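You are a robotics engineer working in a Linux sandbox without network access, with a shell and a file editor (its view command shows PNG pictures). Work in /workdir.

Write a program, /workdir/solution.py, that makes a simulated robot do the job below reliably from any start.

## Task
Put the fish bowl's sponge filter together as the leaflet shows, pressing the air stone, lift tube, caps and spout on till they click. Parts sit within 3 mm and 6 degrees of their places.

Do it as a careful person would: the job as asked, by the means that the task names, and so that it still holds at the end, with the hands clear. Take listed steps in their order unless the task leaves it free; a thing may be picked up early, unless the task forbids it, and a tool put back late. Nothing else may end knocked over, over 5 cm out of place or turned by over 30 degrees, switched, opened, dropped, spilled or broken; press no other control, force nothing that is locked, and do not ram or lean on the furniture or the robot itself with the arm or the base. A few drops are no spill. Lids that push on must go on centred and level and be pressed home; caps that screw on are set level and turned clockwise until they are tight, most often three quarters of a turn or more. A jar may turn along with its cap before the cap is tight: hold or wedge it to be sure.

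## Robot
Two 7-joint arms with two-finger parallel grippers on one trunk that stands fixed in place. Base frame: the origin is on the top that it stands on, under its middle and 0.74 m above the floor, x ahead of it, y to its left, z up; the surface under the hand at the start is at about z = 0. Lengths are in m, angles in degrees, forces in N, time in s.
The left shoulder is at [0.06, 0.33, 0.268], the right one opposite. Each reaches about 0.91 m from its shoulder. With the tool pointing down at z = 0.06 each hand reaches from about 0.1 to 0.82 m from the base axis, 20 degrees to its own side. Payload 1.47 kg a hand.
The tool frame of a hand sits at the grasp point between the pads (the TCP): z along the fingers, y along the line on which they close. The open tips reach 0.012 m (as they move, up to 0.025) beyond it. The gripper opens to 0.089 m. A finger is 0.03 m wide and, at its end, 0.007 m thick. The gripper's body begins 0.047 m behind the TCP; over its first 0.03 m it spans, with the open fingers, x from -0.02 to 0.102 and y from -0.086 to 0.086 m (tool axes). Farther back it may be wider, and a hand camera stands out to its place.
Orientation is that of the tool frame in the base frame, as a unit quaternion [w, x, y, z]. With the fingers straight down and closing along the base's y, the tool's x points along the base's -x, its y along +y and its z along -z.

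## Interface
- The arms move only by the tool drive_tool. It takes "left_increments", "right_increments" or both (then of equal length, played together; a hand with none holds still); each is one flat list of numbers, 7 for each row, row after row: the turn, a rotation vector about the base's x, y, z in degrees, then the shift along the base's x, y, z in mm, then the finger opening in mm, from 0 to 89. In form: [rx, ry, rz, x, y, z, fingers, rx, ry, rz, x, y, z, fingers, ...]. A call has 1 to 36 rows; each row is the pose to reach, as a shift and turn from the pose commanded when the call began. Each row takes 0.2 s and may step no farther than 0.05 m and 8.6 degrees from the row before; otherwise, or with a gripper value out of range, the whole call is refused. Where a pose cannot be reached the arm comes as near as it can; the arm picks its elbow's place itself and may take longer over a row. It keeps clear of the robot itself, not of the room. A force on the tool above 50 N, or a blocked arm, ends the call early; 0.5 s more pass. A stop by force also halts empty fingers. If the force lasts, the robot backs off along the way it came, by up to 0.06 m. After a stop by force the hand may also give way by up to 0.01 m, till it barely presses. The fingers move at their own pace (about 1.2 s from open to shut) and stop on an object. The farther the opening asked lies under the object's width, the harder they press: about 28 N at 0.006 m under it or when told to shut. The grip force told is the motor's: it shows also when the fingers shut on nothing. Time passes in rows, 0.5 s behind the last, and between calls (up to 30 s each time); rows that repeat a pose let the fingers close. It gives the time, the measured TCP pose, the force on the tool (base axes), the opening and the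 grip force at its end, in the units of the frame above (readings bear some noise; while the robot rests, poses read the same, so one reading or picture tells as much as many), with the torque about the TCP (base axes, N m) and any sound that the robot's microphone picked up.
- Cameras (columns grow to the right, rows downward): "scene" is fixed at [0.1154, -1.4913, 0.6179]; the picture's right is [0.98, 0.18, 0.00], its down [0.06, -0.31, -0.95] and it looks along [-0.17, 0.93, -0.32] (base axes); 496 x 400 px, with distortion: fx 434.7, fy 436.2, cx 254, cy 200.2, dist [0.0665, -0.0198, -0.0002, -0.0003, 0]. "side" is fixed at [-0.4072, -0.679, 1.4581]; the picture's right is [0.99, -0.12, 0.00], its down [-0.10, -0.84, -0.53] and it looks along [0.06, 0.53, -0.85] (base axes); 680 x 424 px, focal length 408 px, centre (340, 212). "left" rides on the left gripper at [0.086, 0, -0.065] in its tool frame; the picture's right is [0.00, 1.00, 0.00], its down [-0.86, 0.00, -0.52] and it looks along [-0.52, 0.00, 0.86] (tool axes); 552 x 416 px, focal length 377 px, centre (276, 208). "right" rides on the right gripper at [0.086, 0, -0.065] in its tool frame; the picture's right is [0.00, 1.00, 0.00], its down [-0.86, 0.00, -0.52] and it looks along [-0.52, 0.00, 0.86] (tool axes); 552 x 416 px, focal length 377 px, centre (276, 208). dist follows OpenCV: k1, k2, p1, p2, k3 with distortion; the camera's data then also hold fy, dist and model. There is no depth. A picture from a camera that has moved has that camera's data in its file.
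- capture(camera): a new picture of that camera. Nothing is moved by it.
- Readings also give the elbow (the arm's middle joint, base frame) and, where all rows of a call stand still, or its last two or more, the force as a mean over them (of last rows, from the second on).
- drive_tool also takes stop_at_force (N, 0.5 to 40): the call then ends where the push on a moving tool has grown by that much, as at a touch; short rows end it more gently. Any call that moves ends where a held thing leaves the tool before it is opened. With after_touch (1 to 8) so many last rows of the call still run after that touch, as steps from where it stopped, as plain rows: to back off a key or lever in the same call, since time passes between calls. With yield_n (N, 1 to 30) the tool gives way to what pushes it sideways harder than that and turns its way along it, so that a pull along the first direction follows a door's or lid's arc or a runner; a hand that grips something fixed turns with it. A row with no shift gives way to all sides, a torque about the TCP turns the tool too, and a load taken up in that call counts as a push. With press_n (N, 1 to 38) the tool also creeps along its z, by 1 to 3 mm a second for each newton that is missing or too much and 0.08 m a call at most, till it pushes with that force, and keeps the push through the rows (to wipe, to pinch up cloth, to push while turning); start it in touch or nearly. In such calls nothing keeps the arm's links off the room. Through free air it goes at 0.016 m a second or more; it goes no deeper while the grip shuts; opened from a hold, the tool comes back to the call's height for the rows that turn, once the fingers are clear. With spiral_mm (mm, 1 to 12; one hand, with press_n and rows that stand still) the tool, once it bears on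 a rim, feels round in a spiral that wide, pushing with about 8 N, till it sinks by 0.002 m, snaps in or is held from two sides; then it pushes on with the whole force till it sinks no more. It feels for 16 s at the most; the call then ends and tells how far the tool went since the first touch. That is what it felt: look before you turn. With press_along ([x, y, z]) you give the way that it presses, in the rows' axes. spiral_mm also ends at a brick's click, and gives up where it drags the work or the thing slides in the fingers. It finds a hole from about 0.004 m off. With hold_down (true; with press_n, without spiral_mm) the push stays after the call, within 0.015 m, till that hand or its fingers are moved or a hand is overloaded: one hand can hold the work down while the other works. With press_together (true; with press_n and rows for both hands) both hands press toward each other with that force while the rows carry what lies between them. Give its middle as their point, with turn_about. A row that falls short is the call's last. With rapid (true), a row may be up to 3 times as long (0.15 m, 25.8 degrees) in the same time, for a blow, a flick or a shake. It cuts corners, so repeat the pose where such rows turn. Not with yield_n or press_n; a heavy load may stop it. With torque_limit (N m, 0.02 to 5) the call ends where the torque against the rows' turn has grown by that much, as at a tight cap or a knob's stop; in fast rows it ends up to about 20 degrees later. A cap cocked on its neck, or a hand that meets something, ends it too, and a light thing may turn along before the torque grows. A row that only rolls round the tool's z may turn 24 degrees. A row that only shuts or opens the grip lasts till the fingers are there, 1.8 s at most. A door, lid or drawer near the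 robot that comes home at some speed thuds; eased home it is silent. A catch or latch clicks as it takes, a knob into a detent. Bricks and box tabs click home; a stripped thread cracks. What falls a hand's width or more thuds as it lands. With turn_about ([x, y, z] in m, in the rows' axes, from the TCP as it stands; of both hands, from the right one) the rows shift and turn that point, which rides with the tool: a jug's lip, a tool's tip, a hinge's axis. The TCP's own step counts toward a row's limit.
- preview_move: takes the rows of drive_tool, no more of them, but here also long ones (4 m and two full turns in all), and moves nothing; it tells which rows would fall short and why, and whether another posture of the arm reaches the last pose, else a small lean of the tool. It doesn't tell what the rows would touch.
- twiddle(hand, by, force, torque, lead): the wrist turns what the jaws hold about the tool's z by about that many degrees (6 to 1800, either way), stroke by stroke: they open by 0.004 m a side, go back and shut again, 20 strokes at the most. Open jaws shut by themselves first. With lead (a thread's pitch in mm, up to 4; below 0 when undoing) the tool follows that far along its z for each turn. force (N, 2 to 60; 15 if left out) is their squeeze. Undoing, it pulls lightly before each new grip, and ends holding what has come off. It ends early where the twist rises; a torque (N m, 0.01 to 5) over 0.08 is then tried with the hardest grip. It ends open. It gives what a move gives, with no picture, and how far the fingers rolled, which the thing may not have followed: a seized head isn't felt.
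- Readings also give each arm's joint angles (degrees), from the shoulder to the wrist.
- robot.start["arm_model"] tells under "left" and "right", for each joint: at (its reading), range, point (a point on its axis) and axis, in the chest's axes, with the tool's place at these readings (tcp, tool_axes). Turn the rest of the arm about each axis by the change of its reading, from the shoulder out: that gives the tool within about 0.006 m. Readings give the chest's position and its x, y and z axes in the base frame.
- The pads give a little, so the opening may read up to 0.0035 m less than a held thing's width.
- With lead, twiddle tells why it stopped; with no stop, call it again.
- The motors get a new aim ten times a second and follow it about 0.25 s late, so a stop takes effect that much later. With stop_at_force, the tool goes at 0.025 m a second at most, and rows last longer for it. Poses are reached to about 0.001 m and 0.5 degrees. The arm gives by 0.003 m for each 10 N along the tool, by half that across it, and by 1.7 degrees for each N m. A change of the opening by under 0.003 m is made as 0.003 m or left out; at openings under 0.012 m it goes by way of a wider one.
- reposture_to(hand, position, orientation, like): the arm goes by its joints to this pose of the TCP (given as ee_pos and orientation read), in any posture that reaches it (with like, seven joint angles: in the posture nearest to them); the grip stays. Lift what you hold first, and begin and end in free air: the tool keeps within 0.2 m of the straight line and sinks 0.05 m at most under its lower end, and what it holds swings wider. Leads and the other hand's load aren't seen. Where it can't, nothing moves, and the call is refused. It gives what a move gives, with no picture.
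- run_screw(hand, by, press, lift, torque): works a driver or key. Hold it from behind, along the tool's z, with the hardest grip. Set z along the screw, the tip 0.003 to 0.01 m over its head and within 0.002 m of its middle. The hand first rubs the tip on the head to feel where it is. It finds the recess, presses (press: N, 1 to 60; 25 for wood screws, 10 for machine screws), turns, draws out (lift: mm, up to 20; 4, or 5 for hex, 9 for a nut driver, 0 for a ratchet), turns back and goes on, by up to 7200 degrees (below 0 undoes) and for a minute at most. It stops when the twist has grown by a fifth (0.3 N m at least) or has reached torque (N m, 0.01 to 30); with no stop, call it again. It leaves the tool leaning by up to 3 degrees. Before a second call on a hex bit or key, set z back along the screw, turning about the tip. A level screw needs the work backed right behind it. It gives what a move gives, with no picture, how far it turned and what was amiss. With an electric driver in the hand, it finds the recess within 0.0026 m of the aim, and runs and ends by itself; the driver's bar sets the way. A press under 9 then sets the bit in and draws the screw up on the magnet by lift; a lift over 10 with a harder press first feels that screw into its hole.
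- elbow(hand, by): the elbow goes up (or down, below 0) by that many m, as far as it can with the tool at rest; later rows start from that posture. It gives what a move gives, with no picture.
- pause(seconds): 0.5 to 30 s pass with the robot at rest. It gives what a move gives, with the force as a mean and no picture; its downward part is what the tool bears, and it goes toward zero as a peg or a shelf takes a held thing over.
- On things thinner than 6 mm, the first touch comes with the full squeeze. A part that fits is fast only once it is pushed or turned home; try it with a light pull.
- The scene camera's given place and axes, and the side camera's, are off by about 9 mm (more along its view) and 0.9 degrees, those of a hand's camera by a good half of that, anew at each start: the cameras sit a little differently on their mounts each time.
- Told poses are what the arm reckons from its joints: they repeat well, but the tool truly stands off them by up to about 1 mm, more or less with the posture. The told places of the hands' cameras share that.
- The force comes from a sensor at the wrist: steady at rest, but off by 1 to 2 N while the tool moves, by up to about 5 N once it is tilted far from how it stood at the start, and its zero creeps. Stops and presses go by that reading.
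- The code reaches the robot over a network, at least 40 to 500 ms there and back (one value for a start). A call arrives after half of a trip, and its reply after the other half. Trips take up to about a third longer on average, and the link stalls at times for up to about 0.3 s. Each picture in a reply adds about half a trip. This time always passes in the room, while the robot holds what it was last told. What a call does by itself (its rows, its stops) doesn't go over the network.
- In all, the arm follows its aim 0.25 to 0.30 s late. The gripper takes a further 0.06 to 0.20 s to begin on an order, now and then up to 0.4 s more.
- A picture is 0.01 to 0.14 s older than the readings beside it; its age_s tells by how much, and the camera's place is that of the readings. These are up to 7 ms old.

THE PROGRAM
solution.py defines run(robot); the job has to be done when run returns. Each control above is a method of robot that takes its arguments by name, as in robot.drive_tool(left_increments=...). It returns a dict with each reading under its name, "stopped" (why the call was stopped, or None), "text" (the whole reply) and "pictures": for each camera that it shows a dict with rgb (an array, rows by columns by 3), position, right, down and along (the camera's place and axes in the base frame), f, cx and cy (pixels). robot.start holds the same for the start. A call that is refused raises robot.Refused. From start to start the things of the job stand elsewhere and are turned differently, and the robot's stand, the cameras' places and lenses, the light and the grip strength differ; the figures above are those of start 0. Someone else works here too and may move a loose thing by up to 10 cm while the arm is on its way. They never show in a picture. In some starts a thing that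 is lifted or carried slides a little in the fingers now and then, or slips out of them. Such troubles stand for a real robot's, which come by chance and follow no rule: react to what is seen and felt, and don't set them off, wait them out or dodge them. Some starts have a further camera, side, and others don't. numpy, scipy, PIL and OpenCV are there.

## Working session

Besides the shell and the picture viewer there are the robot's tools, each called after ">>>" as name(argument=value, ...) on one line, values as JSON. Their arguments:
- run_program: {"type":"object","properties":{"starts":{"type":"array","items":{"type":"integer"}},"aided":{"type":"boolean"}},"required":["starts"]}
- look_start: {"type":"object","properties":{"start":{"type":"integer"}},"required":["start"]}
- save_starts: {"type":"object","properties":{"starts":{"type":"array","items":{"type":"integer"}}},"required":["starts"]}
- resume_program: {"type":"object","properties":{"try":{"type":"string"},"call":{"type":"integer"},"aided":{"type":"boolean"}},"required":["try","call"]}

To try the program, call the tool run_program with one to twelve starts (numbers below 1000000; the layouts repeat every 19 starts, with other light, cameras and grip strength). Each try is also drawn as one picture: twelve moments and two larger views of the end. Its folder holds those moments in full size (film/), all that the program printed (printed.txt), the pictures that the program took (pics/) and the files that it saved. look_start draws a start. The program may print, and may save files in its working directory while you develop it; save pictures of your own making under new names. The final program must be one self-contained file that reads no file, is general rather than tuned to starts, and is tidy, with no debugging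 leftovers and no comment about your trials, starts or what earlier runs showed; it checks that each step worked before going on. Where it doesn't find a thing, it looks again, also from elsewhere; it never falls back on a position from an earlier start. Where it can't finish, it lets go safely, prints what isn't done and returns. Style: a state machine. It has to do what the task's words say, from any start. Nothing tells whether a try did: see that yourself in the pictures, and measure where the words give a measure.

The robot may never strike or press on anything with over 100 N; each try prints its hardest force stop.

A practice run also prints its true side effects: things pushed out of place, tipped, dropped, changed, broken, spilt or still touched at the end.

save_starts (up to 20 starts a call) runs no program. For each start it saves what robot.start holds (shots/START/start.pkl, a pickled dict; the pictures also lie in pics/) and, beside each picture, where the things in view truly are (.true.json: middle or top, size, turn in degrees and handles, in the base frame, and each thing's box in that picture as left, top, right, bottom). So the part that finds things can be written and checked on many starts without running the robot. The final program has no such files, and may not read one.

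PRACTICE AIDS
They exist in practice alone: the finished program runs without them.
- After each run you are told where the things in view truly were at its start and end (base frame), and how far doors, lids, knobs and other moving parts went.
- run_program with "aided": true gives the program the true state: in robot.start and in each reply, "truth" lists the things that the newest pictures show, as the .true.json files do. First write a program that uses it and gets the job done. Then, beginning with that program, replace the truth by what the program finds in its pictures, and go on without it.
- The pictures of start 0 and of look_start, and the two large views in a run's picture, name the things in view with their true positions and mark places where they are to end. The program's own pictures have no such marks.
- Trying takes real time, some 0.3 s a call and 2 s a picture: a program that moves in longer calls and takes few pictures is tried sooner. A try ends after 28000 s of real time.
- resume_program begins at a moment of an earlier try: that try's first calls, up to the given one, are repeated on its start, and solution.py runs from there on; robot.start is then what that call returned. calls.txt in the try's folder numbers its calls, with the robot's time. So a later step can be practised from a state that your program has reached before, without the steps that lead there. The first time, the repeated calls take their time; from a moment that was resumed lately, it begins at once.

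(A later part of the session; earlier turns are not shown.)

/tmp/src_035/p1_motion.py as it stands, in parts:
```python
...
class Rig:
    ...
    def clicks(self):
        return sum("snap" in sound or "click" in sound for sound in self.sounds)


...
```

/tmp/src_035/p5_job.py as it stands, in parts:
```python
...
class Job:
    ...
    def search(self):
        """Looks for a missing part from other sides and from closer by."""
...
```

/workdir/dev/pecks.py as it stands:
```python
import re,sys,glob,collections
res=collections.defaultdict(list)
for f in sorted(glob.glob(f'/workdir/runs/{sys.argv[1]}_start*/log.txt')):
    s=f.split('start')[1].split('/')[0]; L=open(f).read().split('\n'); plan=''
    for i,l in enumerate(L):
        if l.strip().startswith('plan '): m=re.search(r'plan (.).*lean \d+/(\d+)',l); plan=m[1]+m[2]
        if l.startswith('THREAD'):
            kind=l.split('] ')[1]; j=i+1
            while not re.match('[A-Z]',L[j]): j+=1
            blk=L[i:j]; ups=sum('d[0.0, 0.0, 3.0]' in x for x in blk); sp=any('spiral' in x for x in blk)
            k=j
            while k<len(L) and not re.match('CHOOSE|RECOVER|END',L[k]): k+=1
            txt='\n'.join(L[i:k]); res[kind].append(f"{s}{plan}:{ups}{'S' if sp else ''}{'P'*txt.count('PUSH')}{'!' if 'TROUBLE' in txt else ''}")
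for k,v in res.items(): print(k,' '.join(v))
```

>>> run_program(starts=[70,71,72,73,74,75,76,77,78,79,80,81], aided=true)

```text
start 70: the program ran to its end; ended at 941 s after 484 calls; force stops 0; side effects: none; picture: runs/035_start70/film.png
truly, at the start (base frame, m): strainer tube middle [0.365, 0.23, 0.055], turned -90.0 degrees; coarse filter sponge middle [0.343, 0.366, 0.025], turned 167.0 degrees; fine filter sponge middle [0.372, -0.191, 0.016], turned 17.0 degrees; strainer tube middle [0.305, 0.23, 0.055], turned -90.0 degrees; coarse filter sponge middle [0.27, 0.304, 0.025], turned -22.0 degrees; fine filter sponge middle [0.279, -0.143, 0.022], turned 105.0 degrees; air stone middle [0.187, -0.12, 0.005], turned 178.0 degrees; lift tube middle [0.365, 0.02, 0.058], turned -90.0 degrees; filter spout middle [0.226, 0.04, 0.023], turned 10.0 degrees; strainer cap middle [0.243, 0.11, 0.016], turned 163.0 degrees; strainer cap middle [0.215, 0.212, 0.016], turned -46.0 degrees; candle cup middle [0.39, 0.445, 0.026], turned -90.0 degrees; filter leaflet middle [0.536, 0.106, 0.133], turned -89.0 degrees; drip dish middle [0.4, 0.52, 0.016], turned -90.0 degrees; candle cup middle [0.31, 0.445, 0.026], turned -90.0 degrees; second window handle middle [0.729, 0.406, 0.537], turned to 0.0 degrees (shut 0.0, open 90.0)
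truly, at the end (base frame, m): strainer tube middle [0.331, 0.092, 0.061], turned -167.0 degrees; coarse filter sponge middle [0.331, 0.093, 0.051], turned -105.0 degrees; fine filter sponge middle [0.331, 0.092, 0.082], turned -90.0 degrees; strainer tube middle [0.331, 0.16, 0.061], turned -179.0 degrees; coarse filter sponge middle [0.331, 0.159, 0.051], turned -125.0 degrees; fine filter sponge middle [0.331, 0.16, 0.082], turned -57.0 degrees; lift tube middle [0.331, 0.126, 0.082], turned 104.0 degrees; filter spout middle [0.322, 0.126, 0.137], turned -90.0 degrees; strainer cap middle [0.331, 0.16, 0.105], turned 77.0 degrees; strainer cap middle [0.331, 0.092, 0.105], turned -151.0 degrees; pink candle middle [0.22, 0.688, 0.059], turned -90.0 degrees; green candle middle [0.22, 0.643, 0.059], turned -90.0 degrees; cream candle middle [0.22, 0.598, 0.059], turned -90.0 degrees; crystal ball middle [0.23, 0.93, 0.028], turned -90.0 degrees; candle block middle [0.22, 0.643, 0.022], turned -90.0 degrees; dark green work board middle [0.31, 0.725, 0.005], turned -90.0 degrees
truly, parts that move: second window handle turns from 0 (shut) to 90 (open) degrees: 0 at the start, 0 to 0 on the way, 0 at the end
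air stone fitted
lift tube fitted
strainer tube fitted
strainer tube fitted
coarse sponge fitted
coarse sponge fitted
fine sponge fitted
fine sponge fitted
cap fitted
cap fitted
spout fitted
the filter is put together

start 71: the program ran to its end; ended at 1009 s after 607 calls; force stops 0; side effects: none; picture: runs/035_start71/film.png
truly, at the start (base frame, m): strainer tube middle [0.415, 0.03, 0.055], turned -90.0 degrees; coarse filter sponge middle [0.44, 0.166, 0.025], turned -153.0 degrees; fine filter sponge middle [0.444, -0.293, 0.025], turned 149.0 degrees; strainer tube middle [0.355, 0.03, 0.055], turned -90.0 degrees; coarse filter sponge middle [0.332, 0.179, 0.025], turned -119.0 degrees; fine filter sponge middle [0.273, -0.276, 0.025], turned -144.0 degrees; air stone middle [0.313, -0.194, 0.014], turned -152.0 degrees; lift tube middle [0.415, -0.18, 0.058], turned -90.0 degrees; filter spout middle [0.224, -0.073, 0.011], turned -102.0 degrees; strainer cap middle [0.269, 0.05, 0.016], turned 37.0 degrees; strainer cap middle [0.455, 0.069, 0.016], turned 103.0 degrees; filter leaflet middle [0.599, -0.14, 0.133], turned -90.0 degrees; filter foot middle [0.386, -0.075, 0.028], turned -90.0 degrees; beige work board middle [0.36, -0.075, 0.014], turned -90.0 degrees; candle cup middle [0.36, 0.245, 0.026], turned -90.0 degrees; candle cup middle [0.44, 0.245, 0.026], turned -90.0 degrees
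truly, at the end (base frame, m): strainer tube middle [0.38, -0.105, 0.061], turned -13.0 degrees; coarse filter sponge middle [0.38, -0.038, 0.051], turned -119.0 degrees; fine filter sponge middle [0.38, -0.106, 0.082], turned 167.0 degrees; strainer tube middle [0.38, -0.037, 0.061], turned -180.0 degrees; coarse filter sponge middle [0.38, -0.106, 0.051], turned -178.0 degrees; fine filter sponge middle [0.38, -0.038, 0.082], turned 113.0 degrees; lift tube middle [0.38, -0.071, 0.082], turned 91.0 degrees; filter spout middle [0.371, -0.071, 0.137], turned -91.0 degrees; strainer cap middle [0.38, -0.105, 0.105], turned 60.0 degrees; strainer cap middle [0.38, -0.037, 0.105], turned 148.0 degrees; crystal ball middle [0.28, 0.73, 0.028], turned -90.0 degrees; crystal ball middle [0.36, 0.73, 0.028], turned -90.0 degrees; pink candle middle [0.27, 0.488, 0.059], turned -90.0 degrees; crystal ball middle [0.44, 0.73, 0.028], turned -90.0 degrees
air stone fitted
lift tube fitted
strainer tube fitted
strainer tube fitted
coarse sponge fitted
coarse sponge fitted
fine sponge fitted
fine sponge fitted
cap fitted
cap fitted
spout fitted
the filter is put together

start 72: the program ran to its end; ended at 1257 s after 643 calls; force stops 0; side effects: none; picture: runs/035_start72/film.png
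truly, at the start (base frame, m): strainer tube middle [0.315, 0.03, 0.055], turned -90.0 degrees; coarse filter sponge middle [0.162, 0.152, 0.025], turned 174.0 degrees; fine filter sponge middle [0.354, -0.311, 0.025], turned 148.0 degrees; strainer tube middle [0.255, 0.03, 0.055], turned -90.0 degrees; coarse filter sponge middle [0.142, -0.159, 0.022], turned 2.0 degrees; fine filter sponge middle [0.222, -0.184, 0.025], turned 41.0 degrees; air stone middle [0.348, 0.141, 0.014], turned -9.0 degrees; lift tube middle [0.315, -0.18, 0.058], turned -90.0 degrees; filter spout middle [0.127, -0.033, 0.015], turned -86.0 degrees; strainer cap middle [0.2, 0.072, 0.016], turned 82.0 degrees; strainer cap middle [0.175, 0.013, 0.016], turned -25.0 degrees; filter leaflet middle [0.495, -0.075, 0.133], turned -90.0 degrees; candle cup middle [0.34, 0.245, 0.026], turned -90.0 degrees; filter foot middle [0.286, -0.075, 0.028], turned -90.0 degrees; beige work board middle [0.26, -0.075, 0.014], turned -90.0 degrees; candle cup middle [0.26, 0.245, 0.026], turned -90.0 degrees
truly, at the end (base frame, m): strainer tube middle [0.28, -0.109, 0.061], turned -2.0 degrees; coarse filter sponge middle [0.28, -0.11, 0.051], turned 124.0 degrees; fine filter sponge middle [0.28, -0.11, 0.082], turned -105.0 degrees; strainer tube middle [0.28, -0.041, 0.061], turned 167.0 degrees; coarse filter sponge middle [0.28, -0.041, 0.051], turned 46.0 degrees; fine filter sponge middle [0.281, -0.041, 0.082], turned -59.0 degrees; lift tube middle [0.28, -0.075, 0.082], turned 90.0 degrees; filter spout middle [0.272, -0.075, 0.137], turned -90.0 degrees; strainer cap middle [0.28, -0.109, 0.105], turned 32.0 degrees; strainer cap middle [0.28, -0.041, 0.105], turned -30.0 degrees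; crystal ball middle [0.18, 0.73, 0.028], turned -90.0 degrees; crystal ball middle [0.26, 0.73, 0.028], turned -90.0 degrees; crystal ball middle [0.34, 0.73, 0.028], turned -90.0 degrees; pink candle middle [0.17, 0.488, 0.059], turned -90.0 degrees; candle holder base middle [0.3, 0.525, 0.105], turned -90.0 degrees; dark green work board middle [0.26, 0.525, 0.005], turned -90.0 degrees
pick: the air stone is no longer under the hand
air stone fitted
lift tube fitted
strainer tube fitted
strainer tube fitted
coarse sponge fitted
coarse sponge fitted
fine sponge fitted
fine sponge fitted
cap fitted
cap fitted
spout fitted
the filter is put together

start 73: the program ran to its end; ended at 883 s after 518 calls; force stops 0; side effects: none; picture: runs/035_start73/film.png
truly, at the start (base frame, m): strainer tube middle [0.315, 0.18, 0.055], turned -90.0 degrees; coarse filter sponge middle [0.165, 0.069, 0.025], turned 95.0 degrees; fine filter sponge middle [0.336, -0.156, 0.025], turned -147.0 degrees; strainer tube middle [0.255, 0.18, 0.055], turned -90.0 degrees; coarse filter sponge middle [0.197, 0.253, 0.025], turned 148.0 degrees; fine filter sponge middle [0.187, -0.144, 0.025], turned -169.0 degrees; air stone middle [0.311, 0.228, 0.014], turned -7.0 degrees; lift tube middle [0.315, -0.03, 0.058], turned -90.0 degrees; filter spout middle [0.221, -0.079, 0.023], turned 66.0 degrees; strainer cap middle [0.131, 0.134, 0.007], turned 55.0 degrees; strainer cap middle [0.285, 0.341, 0.013], turned 75.0 degrees; filter leaflet middle [0.49, 0.015, 0.133], turned -91.0 degrees; filter foot middle [0.286, 0.075, 0.028], turned -90.0 degrees; candle cup middle [0.34, 0.395, 0.026], turned -90.0 degrees; beige work board middle [0.26, 0.075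, 0.014], turned -90.0 degrees; candle cup middle [0.26, 0.395, 0.026], turned -90.0 degrees
truly, at the end (base frame, m): coarse filter sponge middle [0.279, 0.109, 0.051], turned 60.0 degrees; fine filter sponge middle [0.28, 0.041, 0.082], turned 112.0 degrees; strainer tube middle [0.28, 0.109, 0.061], turned -171.0 degrees; coarse filter sponge middle [0.28, 0.041, 0.051], turned 135.0 degrees; fine filter sponge middle [0.28, 0.109, 0.082], turned 165.0 degrees; lift tube middle [0.28, 0.075, 0.082], turned -105.0 degrees; filter spout middle [0.271, 0.075, 0.137], turned -90.0 degrees; strainer cap middle [0.28, 0.109, 0.105], turned -50.0 degrees; strainer cap middle [0.28, 0.041, 0.105], turned 111.0 degrees; pink candle middle [0.17, 0.638, 0.059], turned -90.0 degrees; crystal ball middle [0.18, 0.88, 0.028], turned -90.0 degrees; crystal ball middle [0.26, 0.88, 0.028], turned -90.0 degrees; green candle middle [0.17, 0.593, 0.059], turned -90.0 degrees; candle holder base middle [0.3, 0.675, 0.105], turned -90.0 degrees; dark green work board middle [0.26, 0.675, 0.005], turned -90.0 degrees; cream candle middle [0.17, 0.548, 0.059], turned -90.0 degrees
air stone fitted
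lift tube fitted
strainer tube fitted
strainer tube fitted
coarse sponge fitted
coarse sponge fitted
fine sponge fitted
fine sponge fitted
cap fitted
cap fitted
spout fitted
the filter is put together

start 74: the program ran to its end; ended at 892 s after 501 calls; force stops 0; side effects: none; picture: runs/035_start74/film.png
truly, at the start (base frame, m): strainer tube middle [0.415, 0.23, 0.055], turned -90.0 degrees; coarse filter sponge middle [0.229, 0.282, 0.02], turned -28.0 degrees; fine filter sponge middle [0.416, -0.117, 0.025], turned 28.0 degrees; strainer tube middle [0.355, 0.23, 0.055], turned -90.0 degrees; coarse filter sponge middle [0.292, 0.159, 0.025], turned 32.0 degrees; fine filter sponge middle [0.275, 0.081, 0.025], turned 134.0 degrees; air stone middle [0.337, -0.027, 0.014], turned -119.0 degrees; lift tube middle [0.415, 0.02, 0.058], turned -90.0 degrees; filter spout middle [0.269, 0.003, 0.023], turned 28.0 degrees; strainer cap middle [0.31, 0.26, 0.016], turned -80.0 degrees; strainer cap middle [0.446, 0.289, 0.016], turned -178.0 degrees; filter foot middle [0.386, 0.125, 0.028], turned -90.0 degrees; filter leaflet middle [0.597, 0.137, 0.133], turned -93.0 degrees; candle cup middle [0.36, 0.445, 0.026], turned -90.0 degrees; beige work board middle [0.36, 0.125, 0.014], turned -90.0 degrees; candle cup middle [0.44, 0.445, 0.026], turned -90.0 degrees
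truly, at the end (base frame, m): strainer tube middle [0.38, 0.092, 0.061], turned -27.0 degrees; coarse filter sponge middle [0.379, 0.092, 0.051], turned -101.0 degrees; fine filter sponge middle [0.379, 0.092, 0.082], turned -168.0 degrees; strainer tube middle [0.381, 0.16, 0.061], turned 27.0 degrees; coarse filter sponge middle [0.381, 0.16, 0.051], turned -71.0 degrees; fine filter sponge middle [0.381, 0.16, 0.082], turned 30.0 degrees; lift tube middle [0.38, 0.126, 0.082], turned 75.0 degrees; filter spout middle [0.371, 0.126, 0.137], turned -91.0 degrees; strainer cap middle [0.381, 0.16, 0.105], turned 1.0 degrees; strainer cap middle [0.38, 0.092, 0.105], turned -31.0 degrees; pink candle middle [0.27, 0.688, 0.059], turned -90.0 degrees; green candle middle [0.27, 0.643, 0.059], turned -90.0 degrees; cream candle middle [0.27, 0.598, 0.059], turned -90.0 degrees; crystal ball middle [0.28, 0.93, 0.028], turned -90.0 degrees; candle block middle [0.27, 0.643, 0.022], turned -90.0 degrees; dark green work board middle [0.36, 0.725, 0.005], turned -90.0 degrees
air stone fitted
lift tube fitted
strainer tube fitted
strainer tube fitted
coarse sponge fitted
coarse sponge fitted
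fine sponge fitted
fine sponge fitted
cap fitted
cap fitted
spout fitted
the filter is put together

start 75: the program ran to its end; ended at 996 s after 586 calls; force stops 0; side effects: none; picture: runs/035_start75/film.png
truly, at the start (base frame, m): strainer tube middle [0.415, 0.08, 0.055], turned -90.0 degrees; coarse filter sponge middle [0.271, 0.086, 0.025], turned -128.0 degrees; fine filter sponge middle [0.4, -0.187, 0.025], turned -15.0 degrees; strainer tube middle [0.355, 0.08, 0.055], turned -90.0 degrees; coarse filter sponge middle [0.354, 0.231, 0.025], turned -24.0 degrees; fine filter sponge middle [0.269, -0.213, 0.025], turned -116.0 degrees; air stone middle [0.306, -0.068, 0.014], turned -109.0 degrees; lift tube middle [0.415, -0.13, 0.058], turned -90.0 degrees; filter spout middle [0.281, -0.109, 0.023], turned 61.0 degrees; strainer cap middle [0.443, 0.248, 0.016], turned 87.0 degrees; strainer cap middle [0.459, 0.076, 0.016], turned -6.0 degrees; candle cup middle [0.36, 0.295, 0.026], turned -90.0 degrees; filter foot middle [0.386, -0.025, 0.028], turned -90.0 degrees; candle cup middle [0.44, 0.295, 0.026], turned -90.0 degrees; candle cup middle [0.28, 0.295, 0.026], turned -90.0 degrees; beige work board middle [0.36, -0.025, 0.014], turned -90.0 degrees
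truly, at the end (base frame, m): strainer tube middle [0.38, -0.059, 0.061], turned -16.0 degrees; coarse filter sponge middle [0.381, 0.01, 0.051], turned 65.0 degrees; fine filter sponge middle [0.38, 0.01, 0.082], turned -120.0 degrees; strainer tube middle [0.38, 0.009, 0.061], turned 169.0 degrees; coarse filter sponge middle [0.379, -0.059, 0.051], turned -87.0 degrees; fine filter sponge middle [0.38, -0.059, 0.082], turned 139.0 degrees; lift tube middle [0.38, -0.025, 0.082], turned 89.0 degrees; filter spout middle [0.372, -0.025, 0.137], turned -90.0 degrees; strainer cap middle [0.38, -0.059, 0.105], turned -145.0 degrees; strainer cap middle [0.38, 0.009, 0.105], turned -120.0 degrees; crystal ball middle [0.28, 0.78, 0.028], turned -90.0 degrees; crystal ball middle [0.36, 0.78, 0.028], turned -90.0 degrees; crystal ball middle [0.44, 0.78, 0.028], turned -90.0 degrees
air stone fitted
lift tube fitted
strainer tube fitted
strainer tube fitted
coarse sponge fitted
coarse sponge fitted
fine sponge fitted
fine sponge fitted
cap fitted
cap fitted
spout fitted
the filter is put together

start 76: the program ran to its end; ended at 1222 s after 579 calls; force stops 0; side effects: none; picture: runs/035_start76/film.png
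truly, at the start (base frame, m): strainer tube middle [0.365, 0.13, 0.055], turned -90.0 degrees; coarse filter sponge middle [0.265, 0.26, 0.025], turned -8.0 degrees; fine filter sponge middle [0.435, -0.252, 0.016], turned -29.0 degrees; strainer tube middle [0.305, 0.13, 0.055], turned -90.0 degrees; coarse filter sponge middle [0.19, 0.21, 0.022], turned -113.0 degrees; fine filter sponge middle [0.182, 0.002, 0.02], turned 103.0 degrees; lift tube middle [0.365, -0.08, 0.058], turned -90.0 degrees; filter spout middle [0.169, -0.091, 0.011], turned -115.0 degrees; strainer cap middle [0.328, 0.297, 0.016], turned 123.0 degrees; strainer cap middle [0.248, -0.149, 0.016], turned -167.0 degrees; filter leaflet middle [0.549, 0.078, 0.133], turned -88.0 degrees; filter foot middle [0.336, 0.025, 0.028], turned -90.0 degrees; beige work board middle [0.31, 0.025, 0.014], turned -90.0 degrees; candle cup middle [0.39, 0.345, 0.026], turned -90.0 degrees; candle cup middle [0.31, 0.345, 0.026], turned -90.0 degrees; candle cup middle [0.23, 0.345, 0.026], turned -90.0 degrees
truly, at the end (base frame, m): strainer tube middle [0.331, -0.009, 0.061], turned -9.0 degrees; coarse filter sponge middle [0.331, -0.009, 0.051], turned -84.0 degrees; fine filter sponge middle [0.331, -0.009, 0.082], turned 165.0 degrees; coarse filter sponge middle [0.33, 0.059, 0.051], turned 0.0 degrees; fine filter sponge middle [0.33, 0.06, 0.082], turned -172.0 degrees; lift tube middle [0.331, 0.025, 0.082], turned 90.0 degrees; filter spout middle [0.322, 0.025, 0.137], turned -89.0 degrees; strainer cap middle [0.331, -0.009, 0.105], turned 122.0 degrees; strainer cap middle [0.33, 0.059, 0.105], turned 88.0 degrees; crystal ball middle [0.23, 0.83, 0.028], turned -90.0 degrees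; crystal ball middle [0.31, 0.83, 0.028], turned -90.0 degrees; pink candle middle [0.22, 0.588, 0.059], turned -90.0 degrees; green candle middle [0.22, 0.543, 0.059], turned -90.0 degrees; crystal ball middle [0.39, 0.83, 0.028], turned -90.0 degrees; dark green work board middle [0.31, 0.625, 0.005], turned -90.0 degrees; candle block middle [0.22, 0.543, 0.022], turned -90.0 degrees
pick: the air stone is no longer under the hand
air stone fitted
lift tube fitted
strainer tube fitted
strainer tube fitted
coarse sponge fitted
coarse sponge fitted
fine sponge fitted
fine sponge fitted
cap fitted
cap fitted
spout fitted
the filter is put together

start 77: the program ran to its end; ended at 1104 s after 530 calls; force stops 0; side effects: none; picture: runs/035_start77/film.png
truly, at the start (base frame, m): strainer tube middle [0.415, 0.08, 0.055], turned -90.0 degrees; coarse filter sponge middle [0.342, 0.195, 0.025], turned 54.0 degrees; fine filter sponge middle [0.447, -0.189, 0.025], turned -9.0 degrees; strainer tube middle [0.355, 0.08, 0.055], turned -90.0 degrees; coarse filter sponge middle [0.264, 0.207, 0.025], turned -128.0 degrees; fine filter sponge middle [0.239, -0.265, 0.021], turned 76.0 degrees; lift tube middle [0.415, -0.13, 0.058], turned -90.0 degrees; filter spout middle [0.278, 0.1, 0.023], turned 58.0 degrees; strainer cap middle [0.267, -0.049, 0.016], turned -71.0 degrees; strainer cap middle [0.311, 0.047, 0.016], turned 78.0 degrees; candle cup middle [0.44, 0.295, 0.026], turned -90.0 degrees; candle cup middle [0.36, 0.295, 0.026], turned -90.0 degrees; filter foot middle [0.386, -0.025, 0.028], turned -90.0 degrees; filter leaflet middle [0.598, 0.008, 0.133], turned -89.0 degrees; candle cup middle [0.28, 0.295, 0.026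], turned -90.0 degrees; beige work board middle [0.36, -0.025, 0.014], turned -90.0 degrees
truly, at the end (base frame, m): strainer tube middle [0.379, -0.059, 0.061], turned -168.0 degrees; coarse filter sponge middle [0.38, 0.009, 0.051], turned -59.0 degrees; fine filter sponge middle [0.38, 0.009, 0.082], turned 152.0 degrees; strainer tube middle [0.38, 0.009, 0.061], turned 172.0 degrees; coarse filter sponge middle [0.379, -0.06, 0.051], turned 22.0 degrees; fine filter sponge middle [0.379, -0.06, 0.082], turned -31.0 degrees; lift tube middle [0.38, -0.025, 0.082], turned 16.0 degrees; filter spout middle [0.371, -0.025, 0.137], turned -90.0 degrees; strainer cap middle [0.379, -0.059, 0.105], turned 49.0 degrees; strainer cap middle [0.38, 0.009, 0.105], turned 179.0 degrees; crystal ball middle [0.28, 0.78, 0.028], turned -90.0 degrees; crystal ball middle [0.36, 0.78, 0.028], turned -90.0 degrees; crystal ball middle [0.44, 0.78, 0.028], turned -90.0 degrees
inspect: the air stone is not where it was seen
air stone fitted
lift tube fitted
strainer tube fitted
strainer tube fitted
coarse sponge fitted
coarse sponge fitted
fine sponge fitted
fine sponge fitted
cap fitted
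cap fitted
spout fitted
the filter is put together

start 78: the program ran to its end; ended at 849 s after 510 calls; force stops 0; side effects: none; picture: runs/035_start78/film.png
truly, at the start (base frame, m): strainer tube middle [0.315, 0.18, 0.055], turned -90.0 degrees; coarse filter sponge middle [0.17, 0.263, 0.025], turned 6.0 degrees; fine filter sponge middle [0.268, -0.197, 0.021], turned -113.0 degrees; strainer tube middle [0.255, 0.18, 0.055], turned -90.0 degrees; coarse filter sponge middle [0.13, 0.157, 0.02], turned 81.0 degrees; fine filter sponge middle [0.261, -0.043, 0.025], turned -23.0 degrees; air stone middle [0.189, -0.143, 0.014], turned 56.0 degrees; lift tube middle [0.315, -0.03, 0.058], turned -90.0 degrees; filter spout middle [0.188, 0.069, 0.023], turned 68.0 degrees; strainer cap middle [0.131, -0.027, 0.007], turned 120.0 degrees; strainer cap middle [0.362, 0.246, 0.016], turned -106.0 degrees; filter leaflet middle [0.495, 0.071, 0.133], turned -90.0 degrees; filter foot middle [0.286, 0.075, 0.028], turned -90.0 degrees; beige work board middle [0.26, 0.075, 0.014], turned -90.0 degrees; second window handle middle [0.678, 0.357, 0.537], turned to 0.0 degrees (shut 0.0, open 90.0); candle cup middle [0.34, 0.395, 0.026], turned -90.0 degrees
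truly, at the end (base frame, m): coarse filter sponge middle [0.278, 0.042, 0.051], turned -22.0 degrees; fine filter sponge middle [0.279, 0.042, 0.082], turned 103.0 degrees; coarse filter sponge middle [0.279, 0.11, 0.051], turned -165.0 degrees; fine filter sponge middle [0.28, 0.11, 0.082], turned -63.0 degrees; lift tube middle [0.279, 0.076, 0.082], turned 0.0 degrees; filter spout middle [0.271, 0.076, 0.137], turned -90.0 degrees; strainer cap middle [0.279, 0.042, 0.105], turned 29.0 degrees; strainer cap middle [0.28, 0.11, 0.105], turned 149.0 degrees; pink candle middle [0.17, 0.638, 0.059], turned -90.0 degrees; crystal ball middle [0.18, 0.88, 0.028], turned -90.0 degrees; crystal ball middle [0.26, 0.88, 0.028], turned -90.0 degrees; green candle middle [0.17, 0.593, 0.059], turned -90.0 degrees; candle holder base middle [0.3, 0.675, 0.105], turned -90.0 degrees; dark green work board middle [0.26, 0.675, 0.005], turned -90.0 degrees; cream candle middle [0.17, 0.548, 0.059], turned -90.0 degrees; candle block middle [0.17, 0.593, 0.022], turned -90.0 degrees
truly, parts that move: second window handle turns from 0 (shut) to 90 (open) degrees: 0 at the start, 0 to 0 on the way, 0 at the end
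air stone fitted
lift tube fitted
strainer tube fitted
strainer tube fitted
coarse sponge fitted
coarse sponge fitted
fine sponge fitted
fine sponge fitted
cap fitted
cap fitted
spout fitted
the filter is put together

start 79: the program ran to its end; ended at 1028 s after 546 calls; force stops 0; side effects: none; picture: runs/035_start79/film.png
truly, at the start (base frame, m): strainer tube middle [0.315, 0.08, 0.055], turned -90.0 degrees; coarse filter sponge middle [0.356, 0.241, 0.025], turned -101.0 degrees; fine filter sponge middle [0.309, -0.307, 0.02], turned 136.0 degrees; strainer tube middle [0.255, 0.08, 0.055], turned -90.0 degrees; coarse filter sponge middle [0.197, 0.184, 0.025], turned -101.0 degrees; fine filter sponge middle [0.13, -0.056, 0.02], turned -142.0 degrees; lift tube middle [0.315, -0.13, 0.058], turned -90.0 degrees; filter spout middle [0.24, -0.131, 0.023], turned -111.0 degrees; strainer cap middle [0.13, 0.018, 0.007], turned -55.0 degrees; strainer cap middle [0.18, -0.163, 0.016], turned -167.0 degrees; filter leaflet middle [0.5, -0.072, 0.133], turned -88.0 degrees; filter foot middle [0.286, -0.025, 0.028], turned -90.0 degrees; beige work board middle [0.26, -0.025, 0.014], turned -90.0 degrees; candle cup middle [0.34, 0.295, 0.026], turned -90.0 degrees; candle cup middle [0.26, 0.295, 0.026], turned -90.0 degrees; drip dish middle [0.35, 0.37, 0.016], turned -90.0 degrees
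truly, at the end (base frame, m): coarse filter sponge middle [0.281, -0.058, 0.051], turned -80.0 degrees; fine filter sponge middle [0.281, -0.058, 0.082], turned 125.0 degrees; coarse filter sponge middle [0.282, 0.01, 0.051], turned 50.0 degrees; fine filter sponge middle [0.282, 0.01, 0.082], turned -46.0 degrees; lift tube middle [0.281, -0.024, 0.082], turned 92.0 degrees; filter spout middle [0.273, -0.024, 0.137], turned -91.0 degrees; strainer cap middle [0.282, 0.01, 0.105], turned 167.0 degrees; strainer cap middle [0.281, -0.058, 0.105], turned 89.0 degrees; crystal ball middle [0.18, 0.78, 0.028], turned -90.0 degrees; crystal ball middle [0.26, 0.78, 0.028], turned -90.0 degrees; crystal ball middle [0.34, 0.78, 0.028], turned -90.0 degrees; candle holder base middle [0.3, 0.575, 0.105], turned -90.0 degrees; dark green work board middle [0.26, 0.575, 0.005], turned -90.0 degrees; candle block middle [0.17, 0.493, 0.022], turned -90.0 degrees
air stone fitted
lift tube fitted
strainer tube fitted
strainer tube fitted
coarse sponge fitted
coarse sponge fitted
fine sponge fitted
fine sponge fitted
cap fitted
cap fitted
spout fitted
the filter is put together

start 80: the program ran to its end; ended at 932 s after 552 calls; force stops 0; side effects: none; picture: runs/035_start80/film.png
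truly, at the start (base frame, m): strainer tube middle [0.315, 0.18, 0.055], turned -90.0 degrees; coarse filter sponge middle [0.333, 0.301, 0.025], turned -151.0 degrees; fine filter sponge middle [0.326, -0.104, 0.025], turned -109.0 degrees; strainer tube middle [0.255, 0.18, 0.055], turned -90.0 degrees; coarse filter sponge middle [0.218, 0.282, 0.025], turned 111.0 degrees; fine filter sponge middle [0.22, -0.152, 0.025], turned -38.0 degrees; air stone middle [0.162, -0.072, 0.014], turned -11.0 degrees; lift tube middle [0.315, -0.03, 0.058], turned -90.0 degrees; filter spout middle [0.128, -0.045, 0.011], turned -79.0 degrees; strainer cap middle [0.171, 0.166, 0.016], turned -112.0 degrees; strainer cap middle [0.145, 0.113, 0.013], turned -171.0 degrees; filter leaflet middle [0.5, 0.131, 0.133], turned -88.0 degrees; candle cup middle [0.34, 0.395, 0.026], turned -90.0 degrees; drip dish middle [0.35, 0.47, 0.016], turned -90.0 degrees; candle cup middle [0.26, 0.395, 0.026], turned -90.0 degrees; filter foot middle [0.286, 0.075, 0.028], turned -90.0 degrees
truly, at the end (base frame, m): strainer tube middle [0.28, 0.042, 0.061], turned 14.0 degrees; coarse filter sponge middle [0.28, 0.042, 0.051], turned -79.0 degrees; fine filter sponge middle [0.28, 0.109, 0.082], turned 24.0 degrees; coarse filter sponge middle [0.281, 0.109, 0.051], turned 177.0 degrees; fine filter sponge middle [0.28, 0.042, 0.082], turned -148.0 degrees; lift tube middle [0.28, 0.076, 0.082], turned 135.0 degrees; filter spout middle [0.272, 0.076, 0.137], turned -89.0 degrees; strainer cap middle [0.281, 0.11, 0.105], turned 92.0 degrees; strainer cap middle [0.28, 0.042, 0.105], turned -145.0 degrees; pink candle middle [0.17, 0.638, 0.059], turned -90.0 degrees; crystal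 ball middle [0.18, 0.88, 0.028], turned -90.0 degrees; crystal ball middle [0.26, 0.88, 0.028], turned -90.0 degrees; green candle middle [0.17, 0.593, 0.059], turned -90.0 degrees; candle holder base middle [0.3, 0.675, 0.105], turned -90.0 degrees; dark green work board middle [0.26, 0.675, 0.005], turned -90.0 degrees; cream candle middle [0.17, 0.548, 0.059], turned -90.0 degrees
air stone fitted
lift tube fitted
strainer tube fitted
strainer tube fitted
coarse sponge fitted
coarse sponge fitted
fine sponge fitted
fine sponge fitted
align: the right arm was stopped on its way
recover: the cap is no longer between the fingers
cap fitted
cap fitted
spout fitted
the filter is put together

start 81: the program ran to its end; ended at 1050 s after 595 calls; force stops 0; side effects: none; picture: runs/035_start81/film.png
truly, at the start (base frame, m): strainer tube middle [0.365, 0.13, 0.055], turned -90.0 degrees; coarse filter sponge middle [0.369, 0.198, 0.025], turned 91.0 degrees; fine filter sponge middle [0.418, -0.254, 0.02], turned 49.0 degrees; strainer tube middle [0.305, 0.13, 0.055], turned -90.0 degrees; coarse filter sponge middle [0.246, 0.283, 0.025], turned -9.0 degrees; fine filter sponge middle [0.182, -0.092, 0.02], turned -132.0 degrees; air stone middle [0.301, -0.209, 0.014], turned -139.0 degrees; lift tube middle [0.365, -0.08, 0.058], turned -90.0 degrees; filter spout middle [0.242, -0.01, 0.023], turned 127.0 degrees; strainer cap middle [0.218, 0.142, 0.016], turned -179.0 degrees; strainer cap middle [0.4, 0.297, 0.012], turned 63.0 degrees; candle cup middle [0.39, 0.345, 0.026], turned -90.0 degrees; candle cup middle [0.31, 0.345, 0.026], turned -90.0 degrees; filter leaflet middle [0.552, 0.01, 0.133], turned -91.0 degrees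; drip dish middle [0.4, 0.42, 0.016], turned -90.0 degrees; filter foot middle [0.336, 0.025, 0.028], turned -90.0 degrees
truly, at the end (base frame, m): strainer tube middle [0.33, -0.008, 0.061], turned -9.0 degrees; coarse filter sponge middle [0.33, 0.06, 0.051], turned 15.0 degrees; fine filter sponge middle [0.33, -0.009, 0.082], turned -127.0 degrees; strainer tube middle [0.33, 0.06, 0.061], turned 175.0 degrees; coarse filter sponge middle [0.33, -0.009, 0.051], turned -27.0 degrees; fine filter sponge middle [0.33, 0.06, 0.082], turned -45.0 degrees; air stone middle [0.33, 0.026, 0.052], turned -137.0 degrees; lift tube middle [0.33, 0.026, 0.082], turned 89.0 degrees; filter spout middle [0.322, 0.026, 0.137], turned -91.0 degrees; strainer cap middle [0.33, 0.06, 0.105], turned 79.0 degrees; strainer cap middle [0.33, -0.008, 0.105], turned 81.0 degrees; crystal ball middle [0.23, 0.83, 0.028], turned -90.0 degrees; crystal ball middle [0.31, 0.83, 0.028], turned -90.0 degrees; pink candle middle [0.22, 0.588, 0.059], turned -90.0 degrees; green candle middle [0.22, 0.543, 0.059], turned -90.0 degrees; crystal ball middle [0.39, 0.83, 0.028], turned -90.0 degrees
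air stone fitted
lift tube fitted
strainer tube fitted
strainer tube fitted
coarse sponge fitted
coarse sponge fitted
fine sponge fitted
fine sponge fitted
cap fitted
cap fitted
spout fitted
the filter is put together
```

```bash
cd /workdir; rm -rf /tmp/src_035; cp -r src /tmp/src_035; python3 dev/pecks.py 035; cat dev/end.py | head -30; OMP_NUM_THREADS=1 python3 dev/end.py 035 | cut -c1-220
```

```text
air stone 70l40:0 71l45:0 72r35:0 73l45:0 74l40:0 75l40:11P 76l40:0 77r40:1 78l45:0 79l40:0 80l45:0 81l45:0P
lift tube 70l10:0 71l0:0P 72l0:0P 73l10:0 74l0:0 75l0:0 76l0:0 77r0:0 78l10:0 79l0:0P 80l10:0 81l0:0P
strainer tube 70r0:1 70r0:0 71l0:0 71l0:0 72l0:0 72l0:0 73r0:0 73r0:0 74l10:0 74l0:0 75l0:0 75l0:0 76l10:1 76l0:1 77r0:1 77r0:0 78r0:0 78r0:0 79l10:0 79l0:0 80r0:0 80r0:0 81r0:0 81r0:0
coarse sponge 70r10:0 70r20:0 71l10:0 71l10:0 72l30:0 72l30:0 73r10:4 73r10:0 74r10:0 74r10:0 75l10:0 75l10:0 76r20:1 76r10:1 77r10:0 77r10:0 78r20:0 78r30:0 79r10:0 79r0:0 80r10:0 80r10:0 81r10:0 81r10:0
fine sponge 70l20:0 70l0:0 71l0:0 71r0:0 72l0:0 72l10:0 73l20:0 73l0:0 74r0:0 74r0:2 75l0:2 75l0:0 76r10:0 76r10:0 77r0:0 77l20:0 78r0:1 78l10:0 79l30:0 79l10:0 80r10:0 80l0:0 81l10:0 81l20:0
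cap 70r10:1 70r0:0 71r0:0 71r0:0P 72l10:0P 72r20:0 73r10:0 73r40:0 74r0:0P 74l0:1 75l0:0 75l0:0P 76l0:0 76r0:0 77l10:0 77l0:0 78r0:1 78l30:0 79l20:0 79l0:0P 80r0:1 80r0:2 81r0:0P 81r30:0
spout 70r0:0 71l40:0 72l5:0 73l10:0 74l0:0 75l0:0 76l45:0 77r5:0 78r15:0 79l5:0 80l45:0 81r10:0P
# end.py RUN : montage of each try's last picture, and the last logged truth if any
import sys,glob,pickle,os,numpy as np
from PIL import Image,ImageDraw
runs=sorted(glob.glob(f'/workdir/runs/{sys.argv[1]}_start*'),key=lambda r:int(r.split('start')[1])); ims=[]
for r in runs:
    fs=sorted(glob.glob(r+'/pics/*.png'),key=lambda f:int(os.path.basename(f).split('_')[0]))
    for f in fs[-int(sys.argv[2]) if len(sys.argv)>2 else -1:]:
        im=Image.open(f).convert('RGB').crop((156,70,396,330)).resize((300,325),Image.LANCZOS); im=im.point(lambda v:min(255,int(255*(v/255)**.75))); ImageDraw.Draw(im).text((3,3),r.split('_')[-1],fill=(255,255,0)); ims.append(im)
    if os.path.exists(r+'/views.pk'):
        f=open(r+'/views.pk','rb'); M=[]
        while True:
            try: M.append(pickle.load(f))
            except EOFError: break
        T={(t['name'],round(t['centre'][1]*100)):t for m in M[-2:] for t in m['truth'] or []}.values()
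        foot=[t for t in T if t['name']=='filter foot']
        if foot: print(r.split('/')[-1],'foot',foot[0]['yaw'],sorted({(t['name'].split()[0 if 'sponge' in t['name'] or 'tube' in t['name'] else 1][:4],round(t['centre'][2]*1000),int(np.sign(round((t['centre'][1]-foot[0]['centre'][1])*50))))+((t['yaw'],) if 'spout' in t['name'] else ()) for t in T if t['name'] in('air stone','lift tube','strainer tube','coarse filter sponge','fine filter sponge','strainer cap','filter spout')}).__repr__().replace("'",'').replace(', ',' '))
C=6 if len(ims)>8 else 4; M=Image.new('RGB',(300*C,325*((len(ims)+C-1)//C)))
for k,i in enumerate(ims): M.paste(i,(k%C*300,k//C*325))
M.save('/tmp/end.png')
035_start70 foot -90.0 [(cap 105 -1) (cap 105 1) (coar 51 -1) (coar 51 1) (fine 82 -1) (fine 82 1) (lift 82 0) (spou 137 0 -90.0) (ston 52 0) (stra 61 -1) (stra 61 1)]
035_start71 foot -90.0 [(cap 105 -1) (cap 105 1) (coar 51 -1) (coar 51 1) (fine 82 -1) (fine 82 1) (lift 82 0) (spou 137 0 -91.0) (ston 52 0) (stra 61 -1) (stra 61 1)]
035_start72 foot -90.0 [(cap 105 -1) (cap 105 1) (coar 51 -1) (coar 51 1) (fine 82 -1) (fine 82 1) (lift 82 0) (spou 137 0 -90.0) (stra 61 -1) (stra 61 1)]
035_start73 foot -90.0 [(cap 105 -1) (cap 105 1) (coar 51 -1) (coar 51 1) (fine 82 -1) (fine 82 1) (lift 82 0) (spou 137 0 -90.0) (stra 61 -1) (stra 61 1)]
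035_start74 foot -90.0 [(cap 105 -1) (cap 105 1) (coar 51 -1) (coar 51 1) (fine 82 -1) (fine 82 1) (lift 82 0) (spou 137 0 -91.0) (ston 52 0) (stra 61 -1) (stra 61 1)]
035_start75 foot -90.0 [(cap 105 -1) (cap 105 1) (coar 51 -1) (coar 51 1) (fine 82 -1) (fine 82 1) (lift 82 0) (spou 137 0 -90.0) (ston 52 0) (stra 61 -1) (stra 61 1)]
035_start76 foot -90.0 [(cap 105 -1) (cap 105 1) (coar 51 -1) (coar 51 1) (fine 82 -1) (fine 82 1) (lift 82 0) (spou 137 0 -89.0) (stra 61 -1) (stra 61 1)]
035_start77 foot -91.0 [(cap 105 -1) (cap 105 1) (coar 51 -1) (coar 51 1) (fine 82 -1) (fine 82 1) (lift 82 0) (spou 137 0 -90.0) (stra 61 -1) (stra 61 1)]
035_start78 foot -91.0 [(cap 105 -1) (cap 105 1) (coar 51 -1) (coar 51 1) (fine 82 -1) (fine 82 1) (lift 82 0) (spou 137 0 -90.0) (ston 52 0) (stra 61 -1) (stra 61 1)]
035_start79 foot -90.0 [(cap 105 -1) (cap 105 1) (coar 51 -1) (coar 51 1) (fine 82 -1) (fine 82 1) (lift 82 0) (spou 137 0 -91.0) (stra 61 -1) (stra 61 1)]
035_start80 foot -90.0 [(cap 105 -1) (cap 105 1) (coar 51 -1) (coar 51 1) (fine 82 -1) (fine 82 1) (lift 82 0) (spou 137 0 -89.0) (ston 52 0) (stra 61 -1) (stra 61 1)]
035_start81 foot -90.0 [(cap 105 -1) (cap 105 1) (coar 51 -1) (coar 51 1) (fine 82 -1) (fine 82 1) (lift 82 0) (spou 137 0 -91.0) (ston 52 0) (stra 61 -1) (stra 61 1)]
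```

View /tmp/end.png

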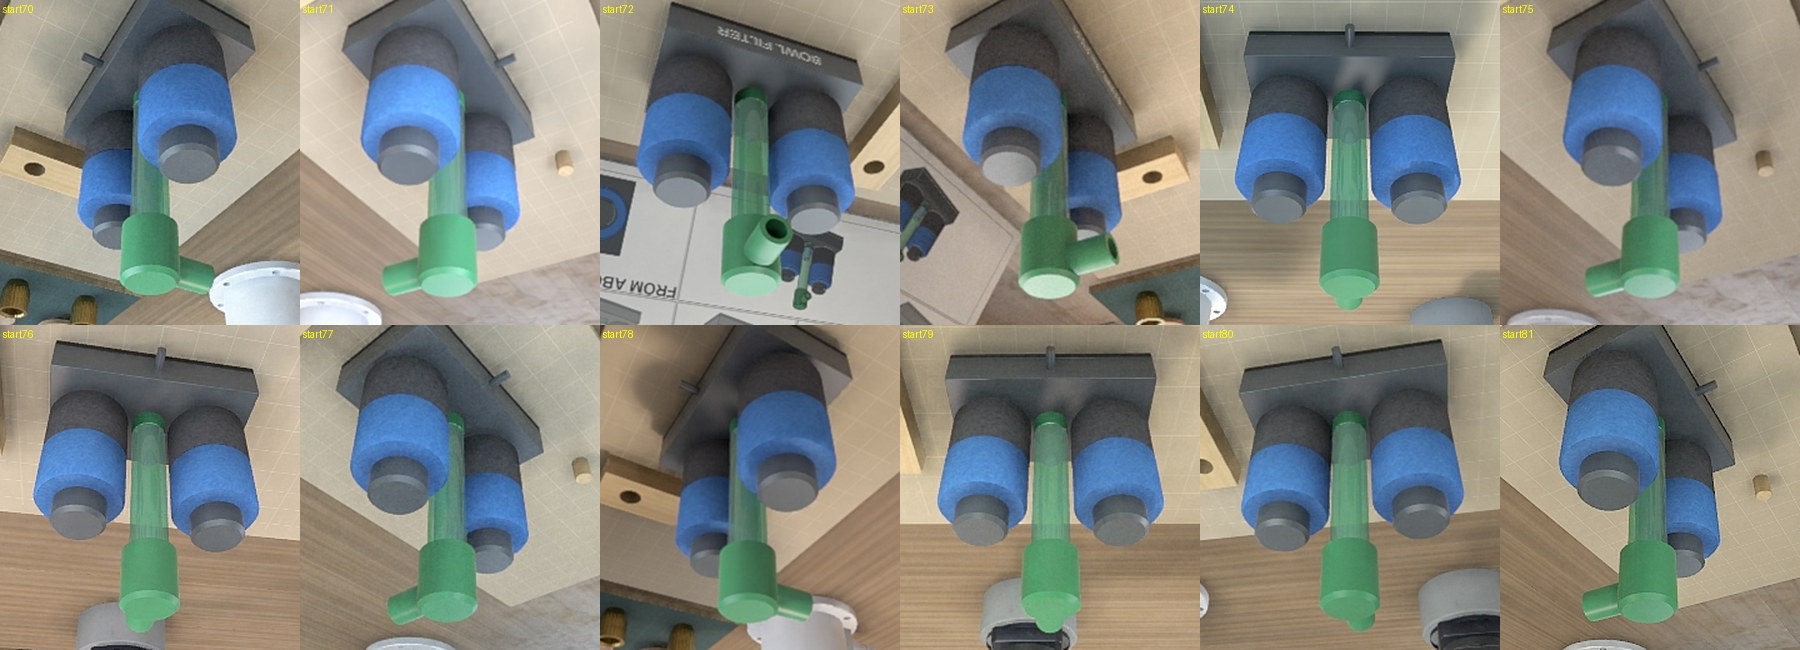

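```bash
cd /workdir; cat > dev/clicks.py <<'E'
# clicks.py RUN : where each snap was heard, with the greatest force before it
import re,sys,glob
for f in sorted(glob.glob(f'/workdir/runs/{sys.argv[1]}_start*/log.txt')):
    out=[]; top=0
    for l in open(f):
        if re.match(r'[A-Z_]+  \[',l):
            st=l.split()[0]; kind=l.split('] ')[1].split()[:1]
            if st=='CHECK' and top>20: out.append('(%d)'%top)
            top=0
        m=re.search(r' F \[(.*?)\]',l)
        if m: top=max(top,float(m[1].split(',')[2]))
        if 'heard: snap' in l: out.append('%s/%s:%d'%(kind[0],st[:3].lower(),top)); top=-99
        if 'heard: thud' in l: out.append('THUD/'+st)
    print(f.split('/')[3],' '.join(out))
E
python3 dev/clicks.py 035; sed -n '/^ALIGN.*air stone/,/^CHOOSE/p' runs/035_start75/log.txt | grep -v "n2 d\|n4 d" | cut -c1-175 | head -50
```

```text
035_start70 air/pre:11 lift/pre:18 cap/pre:18 cap/pre:21 spout/pre:16
035_start71 air/pre:13 lift/pus:28 cap/pre:21 (23) cap/pus:28 spout/pre:25
035_start72 air/pre:14 lift/pus:18 cap/pus:24 cap/pre:16 spout/pre:30
035_start73 air/pre:13 lift/pre:19 cap/pre:13 cap/pre:26 spout/pre:26
035_start74 air/pre:15 lift/pre:27 (21) cap/pus:25 cap/pre:24 spout/pre:20
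035_start75 air/pus:14 lift/pre:17 cap/pre:23 (22) cap/pus:27 spout/pre:26
035_start76 air/pre:14 lift/pre:19 cap/pre:18 cap/pre:28 spout/pre:18
035_start77 air/pre:14 lift/pre:3 cap/pre:22 cap/pre:16 spout/pre:21
035_start78 air/pre:15 lift/pre:25 cap/pre:23 cap/pre:21 spout/pre:30
035_start79 air/pre:13 lift/pus:27 cap/pre:17 cap/pus:27 spout/pre:22
035_start80 air/pre:10 lift/pre:27 cap/pre:26 cap/pre:22 spout/pre:14
035_start81 air/pus:15 lift/pus:18 (46) cap/pus:21 cap/pre:14 spout/pus:32
ALIGN  [t 213 call 106 pic 22 left] air stone
    fit air stone 1 v [22] sup 0.88 d [0.0, 0.0, 0.1] r [0.0, 0.5, -0.0]
    fit foot 1 v [22] sup 0.91 d [1.1, 0.8, -0.5] r [0.0, 0.0, -0.3]
    target [381.0, -23.0, 40.5] held mid [379.8, -22.9, 74.0]
    truth [([381.0, -21.0, 73.0], 3, -105.0)]
THREAD  [t 220 call 110 pic 23 left] air stone
      #114 n9 d[0.0, 0.0, -8.7] {'stop_at_force': 6} p [370.0, -42.8, 73.6] F [0.2, 0.1, 0.7] w10.1 g17.3 tip [381.3, -23.4, 47.2]  stopped in row 7 (left hand): FORCE tool go
      #119 n9 d[0.0, 0.0, -8.6] {'stop_at_force': 6} p [369.9, -43.2, 73.5] F [-0.5, 0.0, 0.8] w10.1 g17.3 tip [381.2, -24.0, 47.0]  stopped in row 6 (left hand): FORCE tool g
      #124 n10 d[0.0, 0.0, -9.1] {'stop_at_force': 6} p [369.3, -42.4, 73.1] F [0.0, 0.2, 0.6] w10.1 g17.2 tip [380.6, -23.2, 46.6]  stopped in row 7 (left hand): FORCE tool g
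      #128 n9 d[0.0, 0.0, -8.9] {'stop_at_force': 6} p [370.3, -42.5, 73.4] F [0.1, 0.3, 1.1] w10.1 g16.8 tip [381.6, -23.3, 46.9]  stopped in row 7 (left hand): FORCE tool go
      #130 n10 d[0.0, 0.0, -9.2] {'stop_at_force': 6} p [370.2, -42.1, 73.2] F [0.1, -0.2, 1.3] w10.1 g17.5 tip [381.5, -22.9, 46.7]  stopped in row 8 (left hand): FORCE tool 
      #132 n10 d[0.0, 0.0, -9.0] {'stop_at_force': 6} p [369.9, -41.4, 72.9] F [-0.1, 0.1, 1.1] w10.1 g17.4 tip [381.2, -22.2, 46.3]  stopped in row 6 (left hand): FORCE tool 
      #135 n10 d[0.0, 0.0, -9.0] {'stop_at_force': 6} p [368.7, -42.1, 72.6] F [-0.1, 0.3, 0.6] w10.1 g17.5 tip [380.0, -22.9, 46.1]  stopped in row 9 (left hand): FORCE tool 
      #140 n9 d[0.0, 0.0, -8.6] {'stop_at_force': 6} p [368.5, -43.4, 72.9] F [-0.1, 0.1, 0.5] w10.1 g17.3 tip [379.8, -24.3, 46.3]  stopped in row 7 (left hand): FORCE tool g
      #145 n10 d[0.0, 0.0, -9.5] {'stop_at_force': 6} p [371.2, -42.0, 72.7] F [0.2, 0.0, 0.7] w10.1 g17.2 tip [382.5, -22.9, 46.1]  stopped in row 7 (left hand): FORCE tool g
      #150 n10 d[0.0, 0.0, -9.8] {'stop_at_force': 6} p [369.1, -40.5, 72.5] F [-0.4, 0.0, 0.6] w10.1 g16.8 tip [380.4, -21.4, 45.9]  stopped in row 8 (left hand): FORCE tool 
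      #153 n9 d[0.0, 0.0, -8.6] {'stop_at_force': 6} p [371.1, -40.8, 72.2] F [-0.2, 0.2, 0.8] w10.1 g17.5 tip [382.4, -21.6, 45.7]  stopped in row 9 (left hand): FORCE tool g
      #156 n9 d[0.0, 0.0, -8.0] {'stop_at_force': 6} p [368.8, -44.5, 68.3] F [-0.7, -2.0, -0.1] w10.1 g17.0 tip [380.2, -25.4, 41.7]  
PRESS  [t 288 call 156 pic 23 left] air stone
      #157 n5 d[0.0, 0.0, -4.2] {'stop_at_force': 5} p [368.9, -44.6, 67.8] F [-0.4, -0.6, 1.2] w10.1 g17.2 tip [380.2, -25.4, 41.3]  stopped in row 5 (left hand): FORCE tool 
      #172 n3 d[0.0, 0.0, 0.0]  p [368.8, -44.6, 63.9] F [-0.2, -0.2, -0.7] w19.3 g0.0 tip [379.8, -25.6, 37.1]  
      #173 n8 d[0.1, -0.0, 43.0]  p [368.8, -44.7, 107.2] F [-0.2, -0.1, -0.5] w19.3 g0.0   
CHECK  [t 309 call 173 pic 23 left] air stone
    fit foot 1 v [23] sup 0.89 d [0.1, -0.2, -0.2] r [0.0, 0.0, 0.1]
    fit air stone 1 v [23] sup 0.92 d [-0.1, -0.4, 1.6] r [-0.3, 0.3, 0.0]
      overlap air stone 0.89
    truth [([380.0, -25.0, 54.0], 0, -108.0)]
PUSH  [t 309 call 174 pic 24 left] air stone
      #176 n13 d[12.3, 21.5, 0.4]  p [381.3, -23.3, 107.3] F [-0.3, 0.2, -0.9] w0.0 g21.0   
      #177 n14 d[-0.2, 0.1, -23.3] {'stop_at_force': 3.0} p [381.6, -23.7, 88.5] F [-0.3, 0.3, 0.1] w0.0 g22.0   stopped in row 12 (left hand): FORCE tool got
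      #186 n8 d[0.0, -0.3, 45.0]  p [381.6, -23.8, 132.5] F [-0.2, 0.3, -0.4] w0.0 g20.4   
      #187 n3 d[0.0, 0.0, 0.0]  p [381.4, -23.9, 132.4] F [-0.4, 0.1, -0.4] w49.1 g0.0   
CHECK  [t 329 call 187 pic 24 left] air stone
    fit foot 1 v [24] sup 0.99 d [-0.1, -1.1, -0.5] r [0.0, -0.0, 0.2]
    fit air stone 1 v [24] sup 0.97 d [-0.2, -0.0, 0.1] r [-0.2, 1.1, 0.0]
      overlap air stone 0.86
    truth [([380.0, -25.0, 52.0], 0, -109.0)]
CHOOSE  [t 329 call 188 pic 25 left] air stone
```

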